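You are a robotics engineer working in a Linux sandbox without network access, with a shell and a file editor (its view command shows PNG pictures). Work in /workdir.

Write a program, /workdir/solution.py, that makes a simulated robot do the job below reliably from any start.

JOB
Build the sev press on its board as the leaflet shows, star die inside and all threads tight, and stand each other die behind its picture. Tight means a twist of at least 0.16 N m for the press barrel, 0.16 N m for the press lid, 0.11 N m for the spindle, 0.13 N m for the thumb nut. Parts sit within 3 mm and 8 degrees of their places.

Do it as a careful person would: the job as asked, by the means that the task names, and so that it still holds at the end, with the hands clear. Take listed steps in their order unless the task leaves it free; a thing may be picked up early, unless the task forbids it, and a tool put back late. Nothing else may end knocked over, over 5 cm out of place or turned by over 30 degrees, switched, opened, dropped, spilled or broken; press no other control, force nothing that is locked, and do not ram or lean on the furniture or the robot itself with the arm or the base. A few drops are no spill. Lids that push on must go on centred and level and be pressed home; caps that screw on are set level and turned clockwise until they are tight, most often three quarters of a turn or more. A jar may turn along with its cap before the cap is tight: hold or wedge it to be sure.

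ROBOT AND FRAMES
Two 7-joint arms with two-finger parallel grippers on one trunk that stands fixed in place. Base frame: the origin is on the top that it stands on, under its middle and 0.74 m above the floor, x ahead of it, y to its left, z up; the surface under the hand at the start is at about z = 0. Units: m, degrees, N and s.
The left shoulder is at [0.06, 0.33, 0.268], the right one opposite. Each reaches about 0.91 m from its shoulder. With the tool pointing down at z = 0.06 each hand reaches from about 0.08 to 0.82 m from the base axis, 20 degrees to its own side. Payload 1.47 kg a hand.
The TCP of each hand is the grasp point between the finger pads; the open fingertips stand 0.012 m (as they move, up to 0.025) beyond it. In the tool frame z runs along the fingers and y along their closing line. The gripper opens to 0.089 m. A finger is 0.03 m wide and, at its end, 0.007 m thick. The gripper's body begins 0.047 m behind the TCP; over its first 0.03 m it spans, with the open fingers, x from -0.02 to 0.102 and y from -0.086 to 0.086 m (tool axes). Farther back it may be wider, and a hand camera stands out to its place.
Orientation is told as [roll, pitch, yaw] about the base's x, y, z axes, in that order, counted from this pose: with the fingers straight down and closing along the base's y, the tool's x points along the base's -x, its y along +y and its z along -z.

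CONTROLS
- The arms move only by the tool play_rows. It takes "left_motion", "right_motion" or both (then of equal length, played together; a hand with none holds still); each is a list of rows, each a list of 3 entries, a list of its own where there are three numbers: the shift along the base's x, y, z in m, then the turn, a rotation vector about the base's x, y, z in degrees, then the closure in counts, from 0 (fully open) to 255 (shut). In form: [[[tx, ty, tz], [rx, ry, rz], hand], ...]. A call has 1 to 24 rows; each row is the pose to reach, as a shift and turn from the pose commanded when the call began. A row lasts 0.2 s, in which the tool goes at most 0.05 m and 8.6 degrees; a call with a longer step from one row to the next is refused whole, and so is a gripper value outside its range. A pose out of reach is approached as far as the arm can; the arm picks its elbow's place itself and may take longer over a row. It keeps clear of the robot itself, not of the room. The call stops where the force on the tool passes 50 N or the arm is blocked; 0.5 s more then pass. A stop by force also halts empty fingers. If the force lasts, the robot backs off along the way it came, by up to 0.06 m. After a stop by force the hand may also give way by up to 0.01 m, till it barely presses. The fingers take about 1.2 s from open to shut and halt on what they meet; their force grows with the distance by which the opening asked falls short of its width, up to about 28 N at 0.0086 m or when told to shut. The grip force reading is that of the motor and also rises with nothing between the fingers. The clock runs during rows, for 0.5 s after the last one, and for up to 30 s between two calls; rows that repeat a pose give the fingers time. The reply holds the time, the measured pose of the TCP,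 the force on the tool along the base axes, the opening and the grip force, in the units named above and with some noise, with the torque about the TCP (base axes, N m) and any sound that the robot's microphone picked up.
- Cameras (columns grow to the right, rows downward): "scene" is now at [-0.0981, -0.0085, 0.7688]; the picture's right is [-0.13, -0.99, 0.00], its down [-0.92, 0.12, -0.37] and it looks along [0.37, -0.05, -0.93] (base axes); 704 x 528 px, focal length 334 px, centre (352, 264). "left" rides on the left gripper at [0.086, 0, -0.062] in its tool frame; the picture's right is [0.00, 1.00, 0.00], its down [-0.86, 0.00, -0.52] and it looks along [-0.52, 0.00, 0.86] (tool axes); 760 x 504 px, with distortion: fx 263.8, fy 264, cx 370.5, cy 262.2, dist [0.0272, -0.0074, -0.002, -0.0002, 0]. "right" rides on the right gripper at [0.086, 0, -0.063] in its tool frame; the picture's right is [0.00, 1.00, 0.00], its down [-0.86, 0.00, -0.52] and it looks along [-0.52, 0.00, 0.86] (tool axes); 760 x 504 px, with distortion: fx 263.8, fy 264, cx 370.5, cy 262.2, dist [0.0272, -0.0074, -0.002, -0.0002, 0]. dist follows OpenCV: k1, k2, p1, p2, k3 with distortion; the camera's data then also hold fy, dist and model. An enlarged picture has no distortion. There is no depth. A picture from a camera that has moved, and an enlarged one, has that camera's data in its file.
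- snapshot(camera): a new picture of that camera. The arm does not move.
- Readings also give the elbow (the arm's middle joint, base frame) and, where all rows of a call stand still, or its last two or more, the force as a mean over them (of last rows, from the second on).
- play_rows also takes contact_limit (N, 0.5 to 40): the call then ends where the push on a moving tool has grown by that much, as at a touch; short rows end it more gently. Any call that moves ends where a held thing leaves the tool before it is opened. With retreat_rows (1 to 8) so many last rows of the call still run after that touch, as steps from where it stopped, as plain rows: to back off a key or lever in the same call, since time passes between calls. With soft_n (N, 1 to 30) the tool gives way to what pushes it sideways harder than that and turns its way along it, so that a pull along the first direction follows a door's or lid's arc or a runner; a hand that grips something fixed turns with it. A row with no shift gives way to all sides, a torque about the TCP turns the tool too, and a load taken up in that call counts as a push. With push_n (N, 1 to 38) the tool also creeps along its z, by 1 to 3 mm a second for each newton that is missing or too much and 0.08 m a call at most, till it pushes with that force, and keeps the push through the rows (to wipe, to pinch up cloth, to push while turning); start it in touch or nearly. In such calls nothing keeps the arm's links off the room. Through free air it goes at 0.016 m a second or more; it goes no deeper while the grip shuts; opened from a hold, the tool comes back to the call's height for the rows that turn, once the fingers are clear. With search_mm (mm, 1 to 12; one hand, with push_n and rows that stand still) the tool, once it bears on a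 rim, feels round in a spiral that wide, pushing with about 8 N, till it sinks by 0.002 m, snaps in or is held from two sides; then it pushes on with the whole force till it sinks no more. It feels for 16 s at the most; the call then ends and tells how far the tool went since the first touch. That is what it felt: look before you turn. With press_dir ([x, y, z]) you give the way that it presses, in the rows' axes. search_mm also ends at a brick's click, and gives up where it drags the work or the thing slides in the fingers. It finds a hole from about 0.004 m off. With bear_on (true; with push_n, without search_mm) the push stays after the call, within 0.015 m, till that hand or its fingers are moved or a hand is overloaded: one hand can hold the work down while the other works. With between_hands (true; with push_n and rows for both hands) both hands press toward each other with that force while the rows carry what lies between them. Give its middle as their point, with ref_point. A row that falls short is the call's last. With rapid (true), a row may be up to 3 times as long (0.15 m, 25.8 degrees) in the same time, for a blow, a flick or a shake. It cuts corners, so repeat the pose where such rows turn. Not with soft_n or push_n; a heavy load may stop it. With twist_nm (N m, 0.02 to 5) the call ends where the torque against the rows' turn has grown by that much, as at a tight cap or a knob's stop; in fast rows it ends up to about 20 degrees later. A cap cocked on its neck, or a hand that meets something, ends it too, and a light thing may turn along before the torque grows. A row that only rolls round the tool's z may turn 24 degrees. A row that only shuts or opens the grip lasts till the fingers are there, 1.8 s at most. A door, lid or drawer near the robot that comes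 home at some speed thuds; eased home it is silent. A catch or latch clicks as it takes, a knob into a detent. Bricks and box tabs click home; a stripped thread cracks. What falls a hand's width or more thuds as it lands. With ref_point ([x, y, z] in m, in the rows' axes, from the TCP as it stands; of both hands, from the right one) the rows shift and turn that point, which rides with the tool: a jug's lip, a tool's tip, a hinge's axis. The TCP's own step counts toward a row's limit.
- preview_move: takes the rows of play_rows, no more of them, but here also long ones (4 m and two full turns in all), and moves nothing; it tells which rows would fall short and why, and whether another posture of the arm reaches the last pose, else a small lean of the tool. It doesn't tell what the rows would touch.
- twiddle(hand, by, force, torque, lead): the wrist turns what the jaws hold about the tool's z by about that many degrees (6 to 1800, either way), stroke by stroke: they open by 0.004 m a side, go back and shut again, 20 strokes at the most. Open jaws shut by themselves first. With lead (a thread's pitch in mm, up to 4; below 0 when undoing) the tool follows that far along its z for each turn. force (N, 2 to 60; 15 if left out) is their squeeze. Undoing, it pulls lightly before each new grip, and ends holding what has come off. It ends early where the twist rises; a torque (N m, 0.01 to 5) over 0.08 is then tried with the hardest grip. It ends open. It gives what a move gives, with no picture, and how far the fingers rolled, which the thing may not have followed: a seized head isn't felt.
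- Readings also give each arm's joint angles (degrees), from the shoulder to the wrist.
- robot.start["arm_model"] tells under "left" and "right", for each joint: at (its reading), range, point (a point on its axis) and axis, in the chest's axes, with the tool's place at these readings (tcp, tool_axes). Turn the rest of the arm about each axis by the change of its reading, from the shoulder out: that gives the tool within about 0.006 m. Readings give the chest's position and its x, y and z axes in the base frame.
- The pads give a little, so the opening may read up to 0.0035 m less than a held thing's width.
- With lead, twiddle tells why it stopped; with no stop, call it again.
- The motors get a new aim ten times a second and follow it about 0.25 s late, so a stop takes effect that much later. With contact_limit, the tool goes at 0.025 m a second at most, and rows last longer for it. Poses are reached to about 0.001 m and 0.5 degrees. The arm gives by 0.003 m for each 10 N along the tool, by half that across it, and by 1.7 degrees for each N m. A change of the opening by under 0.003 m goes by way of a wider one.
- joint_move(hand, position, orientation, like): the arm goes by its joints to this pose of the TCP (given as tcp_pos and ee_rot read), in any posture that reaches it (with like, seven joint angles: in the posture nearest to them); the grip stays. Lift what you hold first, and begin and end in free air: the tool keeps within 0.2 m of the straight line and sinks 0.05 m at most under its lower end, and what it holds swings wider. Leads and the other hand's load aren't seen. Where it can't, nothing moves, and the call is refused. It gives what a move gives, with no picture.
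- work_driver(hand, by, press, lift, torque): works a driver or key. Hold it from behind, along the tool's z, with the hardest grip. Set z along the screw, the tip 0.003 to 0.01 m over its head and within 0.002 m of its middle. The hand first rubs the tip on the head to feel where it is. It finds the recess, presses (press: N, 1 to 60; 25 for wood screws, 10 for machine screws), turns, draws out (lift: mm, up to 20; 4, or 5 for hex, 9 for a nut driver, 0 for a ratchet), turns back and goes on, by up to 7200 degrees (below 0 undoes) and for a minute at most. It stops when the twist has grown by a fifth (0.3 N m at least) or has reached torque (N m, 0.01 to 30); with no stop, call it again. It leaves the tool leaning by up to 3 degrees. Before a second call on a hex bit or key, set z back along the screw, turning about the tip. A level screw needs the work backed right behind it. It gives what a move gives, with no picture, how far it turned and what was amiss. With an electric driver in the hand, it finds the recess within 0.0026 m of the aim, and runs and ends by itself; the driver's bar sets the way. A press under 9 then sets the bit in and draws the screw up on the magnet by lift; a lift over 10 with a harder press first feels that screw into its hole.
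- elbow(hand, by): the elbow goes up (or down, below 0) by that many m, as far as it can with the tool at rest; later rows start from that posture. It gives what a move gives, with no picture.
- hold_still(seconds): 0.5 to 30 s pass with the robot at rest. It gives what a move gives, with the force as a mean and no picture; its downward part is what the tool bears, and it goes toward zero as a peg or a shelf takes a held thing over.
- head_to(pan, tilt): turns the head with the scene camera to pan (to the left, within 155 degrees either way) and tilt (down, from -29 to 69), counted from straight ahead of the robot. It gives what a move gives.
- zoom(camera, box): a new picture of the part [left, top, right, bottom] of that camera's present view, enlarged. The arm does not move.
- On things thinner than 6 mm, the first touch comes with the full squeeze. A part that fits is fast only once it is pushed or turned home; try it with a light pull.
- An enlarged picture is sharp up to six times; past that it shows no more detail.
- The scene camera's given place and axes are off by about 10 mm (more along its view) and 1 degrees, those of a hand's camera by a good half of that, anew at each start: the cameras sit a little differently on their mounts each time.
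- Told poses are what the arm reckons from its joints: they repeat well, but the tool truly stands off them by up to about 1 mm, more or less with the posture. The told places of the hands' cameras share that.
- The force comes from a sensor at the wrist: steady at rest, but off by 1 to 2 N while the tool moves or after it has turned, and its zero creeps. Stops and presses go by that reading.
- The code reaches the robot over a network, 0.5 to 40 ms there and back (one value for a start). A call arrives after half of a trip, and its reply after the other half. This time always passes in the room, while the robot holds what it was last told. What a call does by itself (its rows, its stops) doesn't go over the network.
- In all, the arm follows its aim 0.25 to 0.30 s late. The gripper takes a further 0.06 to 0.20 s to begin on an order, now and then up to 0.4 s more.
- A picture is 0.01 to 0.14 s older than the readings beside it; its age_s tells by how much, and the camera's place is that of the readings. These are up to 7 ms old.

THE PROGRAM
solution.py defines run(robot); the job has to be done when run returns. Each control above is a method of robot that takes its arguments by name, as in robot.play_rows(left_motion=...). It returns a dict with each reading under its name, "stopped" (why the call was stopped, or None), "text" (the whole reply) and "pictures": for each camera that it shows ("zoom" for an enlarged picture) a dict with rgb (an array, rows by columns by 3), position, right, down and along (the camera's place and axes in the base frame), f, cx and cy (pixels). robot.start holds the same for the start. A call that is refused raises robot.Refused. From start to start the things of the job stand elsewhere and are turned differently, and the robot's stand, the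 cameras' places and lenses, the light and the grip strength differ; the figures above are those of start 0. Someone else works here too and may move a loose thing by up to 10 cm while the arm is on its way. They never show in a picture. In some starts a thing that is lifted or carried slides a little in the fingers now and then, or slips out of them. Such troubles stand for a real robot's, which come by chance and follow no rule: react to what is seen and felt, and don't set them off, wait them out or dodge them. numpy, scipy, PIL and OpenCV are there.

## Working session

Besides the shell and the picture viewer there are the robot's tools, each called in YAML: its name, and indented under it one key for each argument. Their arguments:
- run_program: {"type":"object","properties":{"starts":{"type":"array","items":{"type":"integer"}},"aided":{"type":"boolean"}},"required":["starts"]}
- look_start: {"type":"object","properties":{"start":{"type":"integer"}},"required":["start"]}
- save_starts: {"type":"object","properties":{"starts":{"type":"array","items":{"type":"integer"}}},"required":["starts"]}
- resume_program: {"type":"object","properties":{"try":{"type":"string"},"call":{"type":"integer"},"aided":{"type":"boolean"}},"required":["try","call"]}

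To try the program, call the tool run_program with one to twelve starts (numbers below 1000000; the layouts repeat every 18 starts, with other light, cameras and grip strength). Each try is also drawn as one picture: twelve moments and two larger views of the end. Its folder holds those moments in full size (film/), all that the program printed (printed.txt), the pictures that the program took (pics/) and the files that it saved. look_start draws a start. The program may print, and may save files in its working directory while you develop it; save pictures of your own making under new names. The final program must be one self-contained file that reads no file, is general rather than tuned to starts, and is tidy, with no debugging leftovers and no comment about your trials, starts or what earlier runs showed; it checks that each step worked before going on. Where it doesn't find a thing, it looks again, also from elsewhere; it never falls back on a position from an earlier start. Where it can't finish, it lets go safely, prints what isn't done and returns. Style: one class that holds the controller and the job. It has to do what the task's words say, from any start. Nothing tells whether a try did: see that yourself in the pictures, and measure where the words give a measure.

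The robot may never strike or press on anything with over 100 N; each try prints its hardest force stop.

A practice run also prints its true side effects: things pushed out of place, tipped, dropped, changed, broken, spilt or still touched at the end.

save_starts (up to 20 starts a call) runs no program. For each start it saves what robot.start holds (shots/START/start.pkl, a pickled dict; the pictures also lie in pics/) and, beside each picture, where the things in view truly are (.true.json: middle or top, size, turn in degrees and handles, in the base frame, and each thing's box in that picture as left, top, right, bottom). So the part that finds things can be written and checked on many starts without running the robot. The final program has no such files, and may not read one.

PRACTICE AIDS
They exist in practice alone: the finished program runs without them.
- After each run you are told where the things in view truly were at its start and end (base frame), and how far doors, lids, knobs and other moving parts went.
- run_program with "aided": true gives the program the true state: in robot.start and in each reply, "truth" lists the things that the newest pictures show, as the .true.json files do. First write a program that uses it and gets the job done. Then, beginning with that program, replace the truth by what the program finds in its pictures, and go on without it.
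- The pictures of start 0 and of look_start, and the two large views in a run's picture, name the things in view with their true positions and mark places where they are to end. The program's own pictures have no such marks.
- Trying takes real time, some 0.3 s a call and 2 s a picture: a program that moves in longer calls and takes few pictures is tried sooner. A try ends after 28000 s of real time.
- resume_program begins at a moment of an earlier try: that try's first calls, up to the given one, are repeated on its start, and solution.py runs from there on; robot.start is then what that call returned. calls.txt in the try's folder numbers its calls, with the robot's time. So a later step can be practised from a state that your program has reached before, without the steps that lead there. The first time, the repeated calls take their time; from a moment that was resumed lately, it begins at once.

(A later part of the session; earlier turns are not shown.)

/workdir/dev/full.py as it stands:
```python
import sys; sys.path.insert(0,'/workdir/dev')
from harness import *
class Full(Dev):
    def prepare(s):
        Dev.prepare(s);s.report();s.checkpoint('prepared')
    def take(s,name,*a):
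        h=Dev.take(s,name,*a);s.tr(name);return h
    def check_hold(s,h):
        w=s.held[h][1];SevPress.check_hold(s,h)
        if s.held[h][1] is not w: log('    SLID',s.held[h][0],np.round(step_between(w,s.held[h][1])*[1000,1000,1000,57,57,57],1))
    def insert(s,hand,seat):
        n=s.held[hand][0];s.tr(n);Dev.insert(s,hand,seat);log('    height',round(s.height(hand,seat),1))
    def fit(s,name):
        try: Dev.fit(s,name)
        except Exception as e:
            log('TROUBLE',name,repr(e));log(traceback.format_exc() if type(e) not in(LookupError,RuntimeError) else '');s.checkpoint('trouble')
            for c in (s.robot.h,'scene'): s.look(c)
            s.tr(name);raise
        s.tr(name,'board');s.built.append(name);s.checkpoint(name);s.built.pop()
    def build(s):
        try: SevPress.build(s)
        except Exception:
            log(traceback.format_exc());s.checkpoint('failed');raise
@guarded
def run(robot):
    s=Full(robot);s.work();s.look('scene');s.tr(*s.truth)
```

```bash
cd /workdir; awk '/CHECKPOINT 184/{f=1} f{print} /CHECKPOINT 244/{exit}' runs/050_start112/out.txt | grep -v "detect\|^$" | sed 's/ q\[.*\]//; s/play_ //' | cut -c1-175 | tail -n 75
```

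```text
PRINT Setback: the star die slipped out of the fingers.
> let_go
  #188 t270.7 r2  p[294.6, -254.2, 164.3] r[0.1, -0.2, -39.7] F[-0.35, 0.02, -0.06] Tz0.0 w12.0/0.1
  #189 t272.3 r5  p[294.7, -253.6, 224.5] r[0.2, -0.2, -39.7] F[-0.48, 0.01, 0.03] Tz0.0 w12.0/0.0
> fit star die
 > fetch star die
  > hunt star die
   > examine star die [ 0.2968 -0.2764  0.0254] 0.05044
  #191 t273.9 r4  p[297.1, -252.6, 349.3] r[0.2, -0.2, -39.7] F[-0.3, 0.0, 0.4] Tz-0.01 w12.0/0.0
  #192 t276.9 joint r  p[340.6, -459.5, 349.8] r[0.2, 0.1, 154.9] F[0.1, 1.8, 1.8] Tz0.03 w12.0/0.2
  #193 t278.2 l2  p[340.1, 459.9, 349.9] r[0.0, -0.1, -155.1] F[-0.07, -0.31, 0.38] Tz-0.01 w79.6/0.0
  #195 t283.5 l23  p[297.9, -277.7, 146.0] r[-0.5, -0.1, 120.1] F[0.26, -0.51, 0.13] Tz-0.02 w79.6/0.1
  #198 t287.2 l15  p[298.1, -277.7, 146.4] r[-0.4, 0.0, 30.0] F[1.23, -0.32, 0.72] Tz-0.05 w79.6/0.1
  #201 t292.8 l24  p[298.5, -277.7, 146.6] r[-0.5, 0.2, -149.7] F[0.0, -0.4, -0.3] Tz-0.01 w79.6/0.0
  #202 t294.0 l3  p[298.4, -277.7, 146.2] r[-0.5, 0.3, -149.9] F[-0.18, -0.37, -0.26] Tz0.0 w79.6/0.2
   < examine [0.5491 (239.7 -316.8 8.7 y-142.8 t-16.5,-2.8) [ 0.2545 -0.313   0.0192]]
   > settle star die (239.7 -316.8 8.7 y-142.8 t-16.5,-2.8)
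  > pick_up star die
  #204 t306.9 l2  p[298.4, -277.7, 146.3] r[-0.5, 0.2, -149.9] F[-0.25, -0.42, -0.03] Tz0.0 w68.4/0.1
  #206 t309.8 l8  p[224.5, -320.4, 103.6] r[-0.2, 15.2, -170.3] F[-0.34, -0.28, -0.36] Tz0.01 w68.4/0.0
   = measure v207 star die (239.7 -316.8 8.7 y-142.8 t-16.5,-2.8) -> [(239.5 -316.5 9.2 y-143.3 t-16.5,-2.6) 0.9533]
  #208 t311.0 l2  p[224.6, -320.4, 103.5] r[-0.2, 15.2, -170.3] F[-0.11, -0.28, -0.15] Tz0.01 w68.4/0.1
   > close_in left star die (-9.0 0.0 15.5 y153.5 t-1.7,0.0) 50.8
  #209 t316.0 l20 {'contact_limit': 6} p[244.0, -317.0, 25.6] r[-0.3, 14.7, -170.8] F[-0.41, -0.28, 0.31] Tz0.01 w68.4/0.1
  #210 t317.6 l2  p[244.2, -316.8, 26.1] r[-0.3, 14.7, -170.8] F[-0.64, -0.04, 0.74] Tz0.0 w50.4/27.1
   > lift_off left star die (-9.0 0.0 15.5 y153.5 t-1.7,0.0)
  #211 t319.8 l8  p[244.2, -317.2, 55.7] r[-0.3, 14.7, -170.8] F[-0.14, 0.14, -0.21] Tz0.0 w50.4/27.4
    = measure v212 star die (239.4 -317.2 38.5 y-143.4 t-16.1,-2.9) -> [(239.8 -317.1 37.5 y-143.5 t-15.3,-2.6) 0.9065]
    SLID star die [ 0.2 -0.   1.  -0.2 -0.9  0. ]
  < pick_up left
 < fetch left
 > install left
  > bring left
  #214 t325.6 l24  p[322.2, 123.8, 80.6] r[-0.5, -0.6, 146.8] F[-0.07, -0.14, -0.58] Tz0.01 w50.4/27.6
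   = measure v215 board (306.0 65.5 0.2 y-96.6 t0.0,0.0) -> [(305.9 65.4 0.4 y-96.6 t0.0,0.0) 0.9018]
  < bring (0.0 -0.0 4.5 y150.0 t-0.0,-0.0)
    TRUTH star die (314.7 129.7 64.2 y173.3 t-0.4,-0.1) {'centre': [0.314, 0.129, 0.064], 'yaw': 173.0, 'tilt': 1, 'foot_top_z': [0.062, 0.066]}
  > insert left (0.0 -0.0 4.5 y150.0 t-0.0,-0.0)
   = measure v216 star die (314.7 129.9 64.2 y173.3 t-0.4,-0.1) -> [(314.7 129.8 64.3 y173.4 t-0.3,-0.2) 0.9151]
   = measure v217 die ring (313.5 129.9 16.4 y23.4 t0.0,0.0) -> [(314.0 129.9 16.0 y23.2 t0.0,0.0) 0.7701]
  #218 t328.0 l6 {'contact_limit': 5} p[321.9, 124.0, 67.2] r[-0.2, -1.0, 146.9] F[0.12, -0.27, -0.21] Tz0.01 w50.4/27.4
   = measure v219 star die (313.9 129.6 50.8 y173.3 t0.1,-0.1) -> [(313.9 129.6 50.8 y173.4 t0.2,-0.1) 0.9151]
   = measure v220 die ring (314.0 129.9 16.0 y23.2 t0.0,0.0) -> [(313.5 129.8 15.5 y23.3 t0.1,0.0) 0.7344]
  #221 t329.9 l5 {'contact_limit': 5} p[321.0, 123.5, 59.3] r[-0.1, -1.0, 146.8] F[-0.24, 0.61, 2.01] Tz-0.01 w50.4/27.1
  #222 t331.0 l6 {'contact_limit': 4} p[320.8, 123.5, 59.2] r[0.0, -0.9, 146.8] F[-0.5, 0.1, 0.5] Tz-0.02 w50.4/27.4 stopped in row 3 (left hand): the force on the tool change
   > is_in left (0.0 -0.0 4.5 y150.0 t-0.0,-0.0)
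    = measure v223 star die (312.9 129.4 42.9 y173.2 t0.2,0.1) -> [(313.0 129.4 43.0 y173.3 t0.3,0.1) 0.9057]
   < is_in False
  #224 t332.7 l5  p[321.0, 123.7, 71.2] r[0.0, -0.9, 146.8] F[-0.08, 0.16, -0.23] Tz0.0 w50.4/27.3
   = measure v225 board (305.9 65.4 0.4 y-96.6 t0.0,0.0) -> [(305.8 65.5 0.3 y-96.6 t0.0,0.0) 0.9216]
   = measure v226 star die (313.2 129.6 54.9 y173.3 t0.1,0.1) -> [(313.3 129.5 55.0 y173.3 t0.2,0.1) 0.8972]
   = measure v227 die ring (313.3 129.9 15.4 y23.3 t0.1,0.0) -> [(313.7 130.1 15.6 y23.4 t0.1,0.0) 0.7361]
  #228 t334.7 l4 {'contact_limit': 5} p[321.5, 124.1, 67.2] r[-0.4, -0.6, 146.8] F[-0.05, -0.12, -0.85] Tz-0.01 w50.4/27.3
   = measure v229 star die (314.0 129.7 50.9 y173.2 t-0.3,0.0) -> [(314.1 129.7 50.9 y173.3 t-0.2,-0.1) 0.9151]
   = measure v230 die ring (313.7 130.1 15.6 y23.4 t0.1,0.0) -> [(313.5 129.9 15.8 y24.7 t0.1,0.0) 0.7419]
  #231 t336.2 l5 {'contact_limit': 5} p[321.3, 124.0, 59.3] r[-0.2, -0.9, 148.1] F[-0.1, 1.28, 2.66] Tz0.01 w50.4/27.3 stopped in row 4 (left hand): the force on the tool chan
  #232 t337.3 l6 {'contact_limit': 4} p[321.3, 124.0, 59.3] r[-0.2, -0.9, 148.1] F[-0.4, 0.3, 0.7] Tz-0.01 w50.4/27.2 stopped in row 3 (left hand): the force on the tool chang
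   > is_in left (0.0 -0.0 4.5 y150.0 t-0.0,-0.0)
    = measure v233 star die (313.5 129.7 42.9 y174.6 t0.1,0.0) -> [(313.5 129.7 42.9 y174.6 t0.2,-0.1) 0.8972]
   < is_in False
  #234 t339.0 l5  p[320.9, 124.1, 71.5] r[-0.2, -0.9, 148.2] F[-0.01, 0.1, -0.15] Tz0.0 w50.4/27.1
   = measure v235 board (305.8 65.5 0.3 y-96.6 t0.0,0.0) -> [(305.9 65.2 0.5 y-96.6 t0.0,0.0) 0.9467]
   = measure v236 star die (313.3 129.7 55.1 y174.6 t0.1,-0.0) -> [(313.3 129.7 55.1 y174.7 t0.2,-0.1) 0.8972]
   = measure v237 die ring (313.6 129.7 15.9 y24.8 t0.1,0.0) -> [(313.8 129.6 16.0 y23.6 t0.1,0.0) 0.7368]
  #238 t341.1 l4 {'contact_limit': 5} p[321.8, 124.3, 67.3] r[-0.2, -0.9, 147.1] F[-0.1, -0.39, -0.74] Tz-0.01 w50.4/26.8
   = measure v239 star die (314.1 130.0 50.7 y173.6 t0.1,-0.0) -> [(314.2 130.0 50.8 y173.7 t0.1,-0.1) 0.9057]
   = measure v240 die ring (313.8 129.6 16.0 y23.6 t0.1,0.0) -> [(313.8 129.6 15.8 y23.5 t0.1,0.0) 0.746]
  #241 t343.1 l5 {'contact_limit': 5} p[321.5, 123.1, 59.3] r[0.0, -0.8, 147.1] F[0.07, 0.33, 1.97] Tz0.02 w50.4/27.2 stopped in row 5 (left hand): the force on the tool chang
  #242 t344.2 l6 {'contact_limit': 4} p[321.4, 123.1, 59.3] r[0.0, -0.9, 147.1] F[-0.8, 0.1, 0.5] Tz-0.02 w50.4/27.1 stopped in row 3 (left hand): the force on the tool change
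   > is_in left (0.0 -0.0 4.5 y150.0 t-0.0,-0.0)
    = measure v243 star die (313.6 129.0 42.8 y173.5 t0.1,0.2) -> [(313.6 129.0 42.9 y173.6 t0.3,0.1) 0.9057]
   < is_in False
  #244 t346.0 l5  p[321.0, 123.4, 71.2] r[0.0, -0.8, 147.1] F[-0.39, 0.05, -0.47] Tz-0.01 w50.4/27.5
TROUBLE star die LookupError("the star die doesn't go in")
CHECKPOINT 244 trouble real 377
```

```bash
cd /workdir; cat solution.py | head; ls src dev; wc -l src/*.py; grep -n "def is_in" -A25 src/*.py | head -80
```

```text
import sys; sys.path.insert(0,'/workdir/dev')
from full import run
dev:
__pycache__
at.txt
base.py
build.sh
cal.pkl
cp.py
drops.py
dropset.py
ed.py
exp.py
exset.py
extest.py
fake.py
full.py
fv.py
grabs.py
harness.py
job.py
layouts.py
lyshow.py
lytest.py
m1.py
m2.py
m3.py
m4.py
m5.py
mont.py
off.py
ov.py
plan.py
pv.sh
reach.py
rec.py
res.py
rs.sh
sh.sh
sheet.py
slip.py
st.sh
star.py
svy.py
t1.py
t2.py
t3.py
t4.py
t5.py
tb.py
verify.py
vis.py
vs.py
why.py

src:
a_geometry.py
b_models.py
c_vision.py
d_arm.py
e_controller.py
f_job.py
    72 src/a_geometry.py
   239 src/b_models.py
   360 src/c_vision.py
    62 src/d_arm.py
   680 src/e_controller.py
   759 src/f_job.py
  2172 total
src/f_job.py:506:    def is_in(self, hand, seat):
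src/f_job.py-507-        """Whether the held part has gone into its seat, though it may have slid in the fingers."""
src/f_job.py-508-        name = self.held[hand][0]
src/f_job.py-509-        enough = SEATS[name].rest + (4 if name in DROPPED_IN else 2.5 if name == "spindle" else 1.8)
src/f_job.py-510-        if self.height(hand, seat) > enough and name != "piston":
src/f_job.py-511-            self.check_hold(hand)
src/f_job.py-512-        return self.height(hand, seat) <= enough or (name in SPARE_DIES and self.in_slot(hand))
src/f_job.py-513-
src/f_job.py-514-    def insert(self, hand, seat):
src/f_job.py-515-        """Lines the held part up with its seat and lowers it in; where it stays on the rim, feels for the way in."""
src/f_job.py-516-        name = self.held[hand][0]
src/f_job.py-517-        mate, _, entry, rest, _ = SEATS[name]
src/f_job.py-518-        marker = "board" if name == "cross handle" else mate
src/f_job.py-519-        for attempt in range(3):
src/f_job.py-520-            if attempt:
src/f_job.py-521-                self.locate(hand, "board", 0.008)
src/f_job.py-522-            for height in (12, 3):
src/f_job.py-523-                self.check_hold(hand)
src/f_job.py-524-                if (mate != "board" or height < 12) and not self.locate(hand, marker, 0.002):
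src/f_job.py-525-                    self.locate(hand, "board", 0.008)
src/f_job.py-526-                if self.steer(hand, self.over(hand, seat, entry + height), contact_limit=5):
src/f_job.py-527-                    break
src/f_job.py-528-            self.steer(hand, self.over(hand, seat, rest - (0 if name in DROPPED_IN else 2)), length=0.002, contact_limit=4)
src/f_job.py-529-            if self.is_in(hand, seat):
src/f_job.py-530-                return
src/f_job.py-531-            if name not in DROPPED_IN:
```

```bash
cd /workdir; sed -n 1,400p src/f_job.py
```

```text
    def tell_patterns(self, view, spots, scale):
        """The name of the die whose pattern shows at each of these poses, or None if that is unclear."""
        scores = np.zeros((len(spots), len(SPARE_DIES)))
        field = edge_field(view, max(0.6, 0.15 * MM / pixel_size(view, np.mean(spots, 0)[:3, 3])))
        for (i, at), (j, name) in itertools.product(enumerate(spots), enumerate(SPARE_DIES)):
            edges = moved(at, die_pattern(name, 0) * [scale, scale, 1, 1, 1, 1])
            edges = edges[in_sight(view, edges[:, :3], [], view["hands"]) & (edges[:, 2] > 0.02)]
            if len(edges):
                scores[i, j] = edge_score(view, edges, square_grid(0.0015, 0.0003) @ at[:3, :3].T, field).max()
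        orders = sorted(itertools.permutations(range(len(spots))), key=lambda order: -scores[range(len(spots)), order].sum())
        best, second = (scores[range(len(spots)), order] for order in orders[:2])
        return [SPARE_DIES[j] for j in orders[0]] if best.min() > 0.15 and best.sum() > second.sum() + 0.2 else None

    def views_of(self, name, yaws, height, back):
        """Takes a hand to one side of a thing after another, and gives the hand each time that it has measured it there."""
        yaws = list(yaws)
        for _ in range(4):
            at = self.things[name]
            choices = [(hand, pointing_down(np.r_[at[:2, 3], height], yaw_of(at) + yaw) @ shift(x=back), yaw)
                       for hand in HANDS for yaw in yaws]
            choices.sort(key=lambda choice: self.strain(*choice[:2]))
            number = self.travel([(hand, target, []) for hand, target, _ in choices])
            if number is None:
                break
            hand, _, yaw = choices[number]
            if self.locate(hand, name, 0.012):
                yaws.remove(yaw)
                yield hand
            else:
                self.find_again(hand, name)

    def read_board(self):
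        """Learns from the pictures on the board which slot is for which die."""
        for hand in self.views_of("board", range(0, 360, 90), 0.19, 0):
            spots = [self.things["board"] @ shift(x * MM, y * MM, 0.024) for x, y in PICTURES]
            names = self.tell_patterns(self.look(hand, np.mean(spots, 0)[:3, 3], 0.06), spots, 0.74)
            if names:
                self.slots = dict(zip(names, SLOTS))
                return
        raise RuntimeError("can't read the pictures on the board")

    def read_dies(self):
        """Learns which die stands where in the die holder."""
        for hand in self.views_of("die holder", (0, 180, -25, 25, 155, 205), 0.16, 0.1):
            spots = [self.things["die holder"] @ shift(x=x, z=0.0294) @ turn("z", 90) @ STANDING
                     for x in (-0.09, -0.03, 0.03, 0.09)]
            view = self.look_at(hand, "die holder", self.things["die holder"], -0.02)
            face = np.sign(carry(inverse(spots[0]), view["camera"][:3, 3])[2]) * 1.5 * MM
            names = self.tell_patterns(view, [at @ shift(z=face) for at in spots], 1)
            if names:
                self.things.update(zip(names, spots))
                self.carrier.update(dict.fromkeys(names, "die holder"))
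                return
        raise RuntimeError("can't tell the dies apart")

    def prepare(self):
        self.measure_table()
        self.survey(["board", "leaflet"])
        for hand in HANDS:
            self.calibrate(hand)
        self.park("right")
        self.adjust([self.look("scene", self.things["board"][:3, 3], 0.14)], slack_of([0.1] * 3, [0.02] * 3))
        self.calibrated = True
        self.measure_table()
        self.locate("scene", "leaflet", 0.03)
        self.survey(FIXTURES[2:] + LOOSE)
        for name, at in (("star die", shift(y=-0.04, z=0.0255)), ("spindle", shift(y=0.04, z=0.012))):
            self.things[name], self.carrier[name] = self.things["parts holder"] @ at, "parts holder"
        self.read_board()
        self.read_dies()
        self.home = {name: [(holder, inverse(self.things[holder]) @ self.things[name])] for name, holder in self.carrier.items()}

    # ---- taking

    def look_at(self, camera, name, at, margin=0.012):
        return self.look(camera, carry(at, MODELS[name]["middle"]), MODELS[name]["radius"] + margin)

    def locate(self, camera, name, reach):
        """Measures a thing that stands. Tells whether it was there."""
        guess = self.things[name]
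        view = self.look_at(camera, name, guess, reach + 0.004)
        at, share = self.measure(view, name, guess, reach, 6 if MODELS[name]["period"] else 0)
        if share > FOUND:
            self.place(name, at)
        return share > FOUND

    def find_again(self, hand, name):
        """Looks for a thing that isn't where it was: first close by, then all over the table."""
        if name in self.carrier and not self.locate(hand, self.carrier[name], 0.012):
            name = self.carrier[name]
        riders = {rider: self.things.pop(rider) for rider in self.riders(name)}
        last = self.things.pop(name)
        self.carrier.pop(name, None)
        self.search([self.look(hand, last[:3, 3], 0.13)], [name], (last[:3, 3], 0.13))
        if name not in self.things and name not in FIXTURES:
            self.last_seen[name] = last
            raise LookupError(f"the {name} isn't where it was")
        if name not in self.things:
            self.survey([name])
        if MODELS[name]["period"] == 180 and abs(wrap(yaw_of(self.things[name]) - yaw_of(last))) > 90:
            self.things[name] = self.things[name] @ turn("z", 180)
        self.things.update({rider: self.things[name] @ inverse(last) @ at for rider, at in riders.items()})

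    def riders(self, name):
        direct = [rider for rider, carrier in self.carrier.items() if carrier == name]
        return direct + [further for rider in direct for further in self.riders(rider)]

    @staticmethod
    def grasps(name, at):
        """The tool's poses for taking a part that stands at this pose."""
        grip = GRIPS[name]
        spots = carry(at, np.array([(x, 0, 0) for x in ((-0.06, 0, 0.06) if name == "die holder" else (0,))]))
        return [pointing_down(spot + (grip.tips * MM + finger_tip(grip.width * MM)) * UP, yaw_of(at) + yaw)
                for spot in spots for yaw in range(0, 360, grip.step)]

    def shunned(self, tool):
        """Whether the fingers have failed at such a grip before."""
        return any(np.linalg.norm((tool - other)[:3, 3]) < 0.006 and abs(tool[:3, 1] @ other[:3, 1]) > 0.95
                   for other in self.blocked)

    def ranked(self, choices, opening, touched, wish=0):
        """The (hand, pose, cost) choices at which the hand has room, as (hand, pose), the best first.
        The fingers may come close to the things named in touched."""
        costs = []
        for hand, tool, cost in choices:
            skin = self.hand_skin(hand, opening * MM, bare=True)
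            room = min(self.clearance(skin, [tool, shift(z=0.03) @ tool], self.obstacles(hand, touched)),
                       self.clearance(skin_of(hand_solids(opening * MM)[1]), [tool], self.solids() + [TABLE]))
            if room > 0.003:
                costs.append((cost + self.strain(hand, tool, wish) + 150 * max(0, 0.018 - room), hand, tool))
        return [choice[1:] for choice in sorted(costs, key=lambda choice: choice[0])]

    def headroom(self, name, tool):
        """How far the hand has to rise from a grasp to be over the part."""
        fingers = np.vstack([skin_of(solid) for solid in hand_solids(GRIPS[name].coming * MM)])
        return carry(self.things[name], MODELS[name]["skin"])[:, 2].max() - carry(tool, fingers)[:, 2].min()

    def hover(self, name, hands):
        """Takes one of these hands over a part. Gives the hand and the part's pose in its fingers to be, or None."""
        choices = [(hand, tool, 4 * self.shunned(tool)) for hand in hands for tool in self.grasps(name, self.things[name])]
        choices = self.ranked(choices, GRIPS[name].coming, [name, self.carrier.get(name)])
        number = self.travel([(hand, shift(z=max(self.headroom(name, tool) + 0.03, 0.14 - tool[2, 3])) @ tool, [tool])
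                              for hand, tool in choices], GRIPS[name].coming * MM)
        return None if number is None else (choices[number][0], inverse(choices[number][1]) @ self.things[name])

    def close_in(self, hand, name, within, width):
        """Goes the last bit to a part and shuts the fingers on it."""
        tool = self.things[name] @ inverse(within)
        if self.steer(hand, tool, contact_limit=6) and np.linalg.norm((self.tool(hand) - tool)[:3, 3]) > 0.002:
            trouble = f"the fingers met something at the {name}"
        elif self.shut(hand, width):
            return
        else:
            trouble = f"the fingers missed the {name}"
        self.blocked.append(tool)
        if name not in FIXTURES:
            self.forget(name)
        raise LookupError(trouble)

    def seize(self, name, hands=HANDS):
        """Measures a thing from above and shuts the fingers on it. Gives the hand and the thing's pose
        in it, or None if no hand gets at it."""
        marker = self.carrier[name] if name in SPARE_DIES else name
        for _ in range(3):
            hovering = self.hover(name, hands)
            if hovering is None:
                return None
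            hand, within = hovering
            top = self.headroom(name, self.things[name] @ inverse(within))
            if self.locate(hand, marker, 0.012):
                self.move(hand, shift(z=top + 0.008) @ self.things[name] @ inverse(within), length=0.02, rest=3)
                if self.locate(hand, marker, 0.004):
                    self.steer(hand, shift(z=top + 0.003) @ self.things[name] @ inverse(within))
                    self.close_in(hand, name, within, GRIPS[name].width)
                    return hand, within
                self.lift(hand, 0.06)
            self.find_again(hand, marker)
        if name not in FIXTURES:
            self.forget(name)
        raise LookupError(f"can't measure the {name}")

    def take(self, name, hands=HANDS):
        """Grips a part that stands, measures it in the fingers and lifts it. Gives the hand, or None."""
        seized = self.seize(name, hands)
        if seized is None:
            return None
        hand, within = seized
        if name in SPARE_DIES:
            within[[0, 2], 3] = (inverse(self.tool(hand)) @ self.things[name])[[0, 2], 3]
        else:
            view = self.look_at(hand, name, self.things[name])
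            at, share = self.measure(view, name, self.things[name], 0.002, 0, slack_of((2, 2, 0.2), (0.2, 0.2, 2)))
            within = inverse(view["tool"]) @ (at if share > FOUND else self.things[name])
        self.lift_off(hand, name, within)
        return hand

    def lift_off(self, hand, name, within):
        self.held[hand] = name, within
        self.forget(name)
        self.lift(hand, 0.045 if name == "spindle" else 0.03, length=0.005)
        self.check_hold(hand)

    def check_hold(self, hand):
        """Measures the part in the fingers anew, for it may have slid, the barrel by a long way.
        A die that is seen edge-on tells nothing."""
        name, within = self.held[hand]
        if name in DIES and abs(within[1, 2]) > 0.9:
            return
        view = self.look_at(hand, name, self.tool(hand) @ within)
        axes, guess = view["tool"][:3, :3], view["tool"] @ within
        edges = visible_edges(view, MODELS[name], guess, self.occluders(view, name))
        enough = max(FOUND, 0.1 + agreement(view, moved(guess, edges)))
        for sag in (0, 0.012, 0.024) if name == "press barrel" else (0,):
            at, share = self.measure(view, name, shift(z=-sag) @ guess, 0.008, 3,
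                                     slack_of((2, 0.5, 2), (0.4, 2, 0.5), axes), axes[:, [2, 0, 1]])
            if share > enough:
                enough, self.held[hand] = share, (name, inverse(view["tool"]) @ at)
            if enough > 0.75:
                break

    def draw_out(self):
        """Slides the die holder a little outward if a die stands too close to a shoulder for the hand."""
        out = min((from_shoulder(hand, self.things[die][:3, 3]) for hand in HANDS for die in SPARE_DIES), key=np.linalg.norm)
        seized = self.seize("die holder") if np.linalg.norm(out) < 0.142 else None
        if seized is None:
            return
        hand, _ = seized
        step = out * min(0.152 - np.linalg.norm(out), 0.04) / np.linalg.norm(out)
        others = self.solids(without=["die holder", *SPARE_DIES])
        slides = [pose(carry(turn("z", yaw), step)) for yaw in (0, 20, -20, 40, -40)]
        skin, at = MODELS["die holder"]["skin"], self.things["die holder"]
        slide = max(slides, key=lambda slide: min(0.01, self.clearance(skin, [slide @ at], others)))
        before = self.tool(hand)
        self.move(hand, slide @ self.aim[hand], length=0.005, contact_limit=12)
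        self.place("die holder", self.tool(hand) @ inverse(before) @ self.things["die holder"])
        self.grip(hand, GRIPS["die holder"].leaving * MM)
        self.lift(hand, 0.06)

    # ---- parts that have fallen

    def holds(self, name):
        """The ways to close the fingers on a part as it lies: the part's pose, the fingertips' pose and the width."""
        for spot, width, short, step in HOLDS[name]:
            at = self.things[name]
            level = 0 if step else np.degrees(np.arctan2(*(at @ spot)[2, 1::-1]))
            for spin_by in level + np.arange(0, 360, step or 30):
                middle = at @ spot @ turn("z", spin_by)
                across = middle[:3, 1]
                if abs(across[2]) < (0.55 if step else 0.2):
                    ahead = np.cross(UP, across) / np.linalg.norm(across[:2])
                    down = pose(middle[:3, 3], np.c_[ahead, across, np.cross(ahead, across)])
                    for lean in range(-30, 61, 15):
                        tips = down @ turn("y", lean) @ shift(z=-short * MM)
                        yield at if MODELS[name]["period"] else middle @ inverse(spot), tips, width

    @staticmethod
    def landings(name, within, width):
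        """The turns of the tool for setting a held part down, each as (cost, pose over the origin), the best first.
        The part is to end as upright, and to drop as little, as the room for the hand allows."""
        ups = np.vstack([LEANS, within[:3, 2]])
        shut, wide = hand_solids(width * MM), hand_solids((width + 12) * MM)
        fingers, body = (np.vstack([skin_of(solid, 1) for solid in solids]) for solids in (shut + wide, wide[:2] + [CAMERA_SOLID]))
        part = -(carry(within, MODELS[name]["skin"]) @ ups.T).min(0)
        heights = np.max([part, 0.002 - (fingers @ ups.T).min(0), 0.009 - (body @ ups.T).min(0), 0.07 - WRIST @ ups.T], axis=0)
        tilts, leans = (np.degrees(np.arccos(np.clip(ups @ axis, -1, 1))) for axis in (within[:3, 2], -UP))
        tilts = np.abs(90 - tilts) if name == "spindle" else np.minimum(tilts, 180 - tilts) if name in REVERSIBLE else tilts
        costs = tilts / 12 + (heights - part) / 0.004 + leans / 40
        return [(costs[i], pose(heights[i] * UP, Rotation.align_vectors([UP], [ups[i]])[0].as_matrix()))
                for i in np.argsort(costs)[:4]]

    def outlook(self, name, within, width):
        """The cost of fitting a part that is held in this way, and what comes first: "fit", "pass" to the
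        other hand or "lay" down."""
        if (name in SPARE_DIES and abs(within[1, 2]) > 0.99) or (name == "star die" and within[2, 2] < -0.997):
            return 0, "fit"
        ways = [(self.landings(name, within, width)[0][0] + 1 + 10 * (name in SLENDER), "lay")]
        upright = STANDING if name in SPARE_DIES else np.eye(4)
        tool = upright @ inverse(within)
        if name in PASSABLE and abs(tool[2, 2]) < 0.6:
            skin, giver = self.hand_skin(None, GRIPS[name].coming * MM), placed(tool, hand_solids(width * MM) + [CAMERA_SOLID])
            room = max(self.clearance(skin, [taker], giver) for taker in self.grasps(name, upright))
            ways += [(4 + 300 * max(0, 0.01 - room) + 3 * abs(tool[2, 2]), "pass")] if room > 0.004 else []
        return min(ways)

    def ways_to_grip(self, name, margin):
        """For each hold that leaves room for the hand, the best place on the pads: (cost, tool, part in the tool, width)."""
        others = self.solids(without=[name]) + self.walls + [TABLE]
        solids = others + placed(self.things[name], MODELS[name]["solids"])
        for at, middle, width in self.holds(name):
            ways, skin = [], self.hand_skin(None, (width + margin) * MM)
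            pads = np.vstack([skin_of(solid, 0.006) for solid in hand_solids(width * MM)[2::4]])
            for x, depth in itertools.product((-0.009, 0, 0.009), (0.0012, 0.0025, 0.004, 0.007, 0.011)):
                tool = middle @ shift(x=x, z=depth - finger_tip(width * MM))
                if self.clearance(pads, [tool], others) > -0.0017 and not self.shunned(tool):
                    room = self.clearance(skin, [tool @ shift(z=-back) for back in (0, 0.025, 0.05)], solids)
                    cost = 300 * max(0, 0.006 - room) + 30 * abs(x) + min(0.008 / depth, 6) + 2 * (1 + tool[2, 2])
                    ways += [(cost, tool, inverse(tool) @ at)] if room > 0.0015 else []
            if ways:
                yield min(((cost + self.outlook(name, within, width)[0], tool, within, width)
                           for cost, tool, within in sorted(ways, key=lambda way: way[0])[:4]), key=lambda way: way[0])

    def pick_up(self, name):
        """Lifts a part that lies or has little room, gripped so that it can be stood up. Gives the hand, or None."""
        place = (self.things[SEATS[name].mate] @ self.seats(name)[0][0])[:3, 3]
        stretch = {hand: 60 * max(0, np.linalg.norm(from_shoulder(hand, place)) - 0.62) for hand in HANDS}
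        options = [(cost + self.strain(hand, tool) / 2 + 16 / margin
                    + {"fit": stretch[hand], "pass": stretch[OTHER[hand]], "lay": 0}[way],
                    hand, tool @ shift(z=-0.08), [tool], within, width, margin)
                   for margin in (18, 8) for cost, tool, within, width in self.ways_to_grip(name, margin)
                   for _, way in [self.outlook(name, within, width)] for hand in HANDS]
        chosen = self.travel_cheaply(options, (HOLDS[name][0].width + 18) * MM)
        if chosen is None:
            return None
        _, hand, _, (tool,), within, width, margin = chosen
        self.things[name] = tool @ within
        self.locate(hand, name, 0.003)
        self.things[name][2, 3] = (tool @ within)[2, 3]
        self.grip(hand, (width + margin) * MM)
        self.close_in(hand, name, within, width)
        self.lift_off(hand, name, within)
        return hand

    def way_out(self, name):
        """The shift that takes a part from where it lies toward free room."""
        skin, others = carry(self.things[name], MODELS[name]["skin"]), self.solids(without=[name]) + self.walls

        def room(way):
            rubbing = min(distance(others, skin + share * way + 0.002 * UP).min() for share in (0.15, 0.3, 0.5, 0.75, 1))
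            ending = (skin + way) * [1, 1, 0] + 0.008 * UP
            return np.minimum(distance(others, ending), 0.04).mean() + 10 * min(rubbing, 0) + self.on_table(ending, 0.03).mean()

        return max((length * turn("z", heading)[:3, 0] for heading in range(0, 360, 15) for length in (0.025, 0.05)), key=room)

    def drag(self, name):
        """Draws a part that the fingers can't close on a little way, with their shut tips pressed on it."""
        shape, at = MODELS[name], self.things[name]
        middle, top = carry(at, shape["middle"]), carry(at, shape["skin"])[:, 2].max()
        column = segment_points(np.r_[middle[:2], top], middle, 20)
        way, touch = self.way_out(name), column[np.argmax(np.r_[distance(placed(at, shape["solids"]), column[:-1]) < 0.001, True])]
        skin, options = self.hand_skin(None, 0), []
        for hand, yaw, lean in itertools.product(HANDS, range(0, 360, 20), (0, -25, 25, 45)):
            tool = pointing_down(touch, yaw) @ turn("y", lean) @ shift(x=0.012 * np.sign(lean), z=-finger_tip(0))
            room = self.clearance(skin, [pose(share * way + 0.003 * UP) @ tool for share in (0, 0.5, 1)],
                                  self.obstacles(hand, [name]) + [TABLE])
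            if room > 0.0015:
                options.append((self.strain(hand, tool) + 200 * max(0, 0.01 - room) + abs(lean) / 10, hand,
                                shift(z=top - touch[2] + 0.03) @ tool, [tool, pose(way) @ tool]))
        chosen = self.travel_cheaply(options, 0.001)
        if chosen is None:
            raise RuntimeError(f"can't get at the {name}")
        _, hand, above, (tool, _) = chosen
        self.forget(name)
        self.move(hand, shift(z=-0.003) @ tool, length=0.003, contact_limit=3)
        self.move(hand, pose(way) @ self.aim[hand], length=0.001 + np.linalg.norm(way) / 40,
                  rest=3, push_n=4, soft_n=12, press_dir=[0, 0, -1])
        self.move(hand, pose(way) @ above, length=0.01)

    def level_star(self):
        """Frees the star die where it is wedged in its ring: takes the ring over the die's post, which lifts
        the die from beneath, moves the ring's wall away from the die's high edge and puts the ring back."""
        lean = self.things["star die"][:3, 2] * [1, 1, 0]
        hand = self.take("die ring", ["left" if self.things["parts holder"][1, 3] + self.things["die ring"][1, 3] > 0 else "right"])
        if hand is None:
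            raise RuntimeError("can't get at the die ring")
        low_side = 0.0025 * self.aim[hand][:3, :3].T @ lean / max(np.linalg.norm(lean), 1e-6)
        on_post = [shift(y=-0.04, z=0.0135) @ turn("z", yaw) @ inverse(self.held[hand][1]) for yaw in range(0, 360, 30)]
        choices = self.ranked([(hand, self.things["parts holder"] @ tool, 0) for tool in on_post],
                              GRIPS["die ring"].width, ["parts holder"])
        number = self.travel([(hand, shift(z=0.06) @ tool, [tool]) for _, tool in choices])
        before = self.things["parts holder"]
        if number is not None and self.locate(hand, "parts holder", 0.008):
            tool = self.things["parts holder"] @ inverse(before) @ choices[number][1]
            for aside in (low_side, 0 * low_side):
                self.steer(hand, shift(z=0.016) @ tool @ pose(aside), contact_limit=7)
                self.steer(hand, tool @ pose(aside), length=0.002, contact_limit=7)
                if (self.tool(hand) - tool)[2, 3] < 0.007:
                    self.steer(hand, shift(z=(self.tool(hand) - tool)[2, 3]) @ tool @ pose(-1.5 * low_side),
                               length=0.002, contact_limit=3)
                    break
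            self.lift(hand, 0.04, length=0.003)
        self.install(hand)
        self.forget("star die")

    def set_down(self, hand):
        """Puts what the hand holds on a free spot of the table, as upright as it can."""
        name, within = self.held[hand]
        width, options = self.opening(hand) / MM, []
        spots = square_grid(0.56, 0.04)
        spots = spots[(spots[:, 0] > 0.19) & self.on_table(spots, 0.12)
                      & (distance(self.solids(), spots + 0.01 * UP) > MODELS[name]["radius"] + 0.04)]
        for (cost, landing), spot, yaw in itertools.product(self.landings(name, within, width), spots, range(0, 360, 45)):
            tool = pose(spot) @ turn("z", yaw) @ landing
            options.append((cost + self.strain(hand, tool) + 2 * np.linalg.norm(spot - self.aim[hand][:3, 3]), tool))
        skin, solids = self.hand_skin(hand, (width + 12) * MM), self.solids()
        chosen = self.travel_cheaply([(cost, hand, shift(z=0.04) @ tool, [tool, tool @ shift(z=-0.07)])
                                      for cost, tool in sorted(options, key=lambda option: option[0])[:400]
                                      if self.clearance(skin, [tool, tool @ shift(z=-0.07)], solids) > 0.02])
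        if chosen is None:
            raise RuntimeError(f"can't find room to set down the {name}")
```

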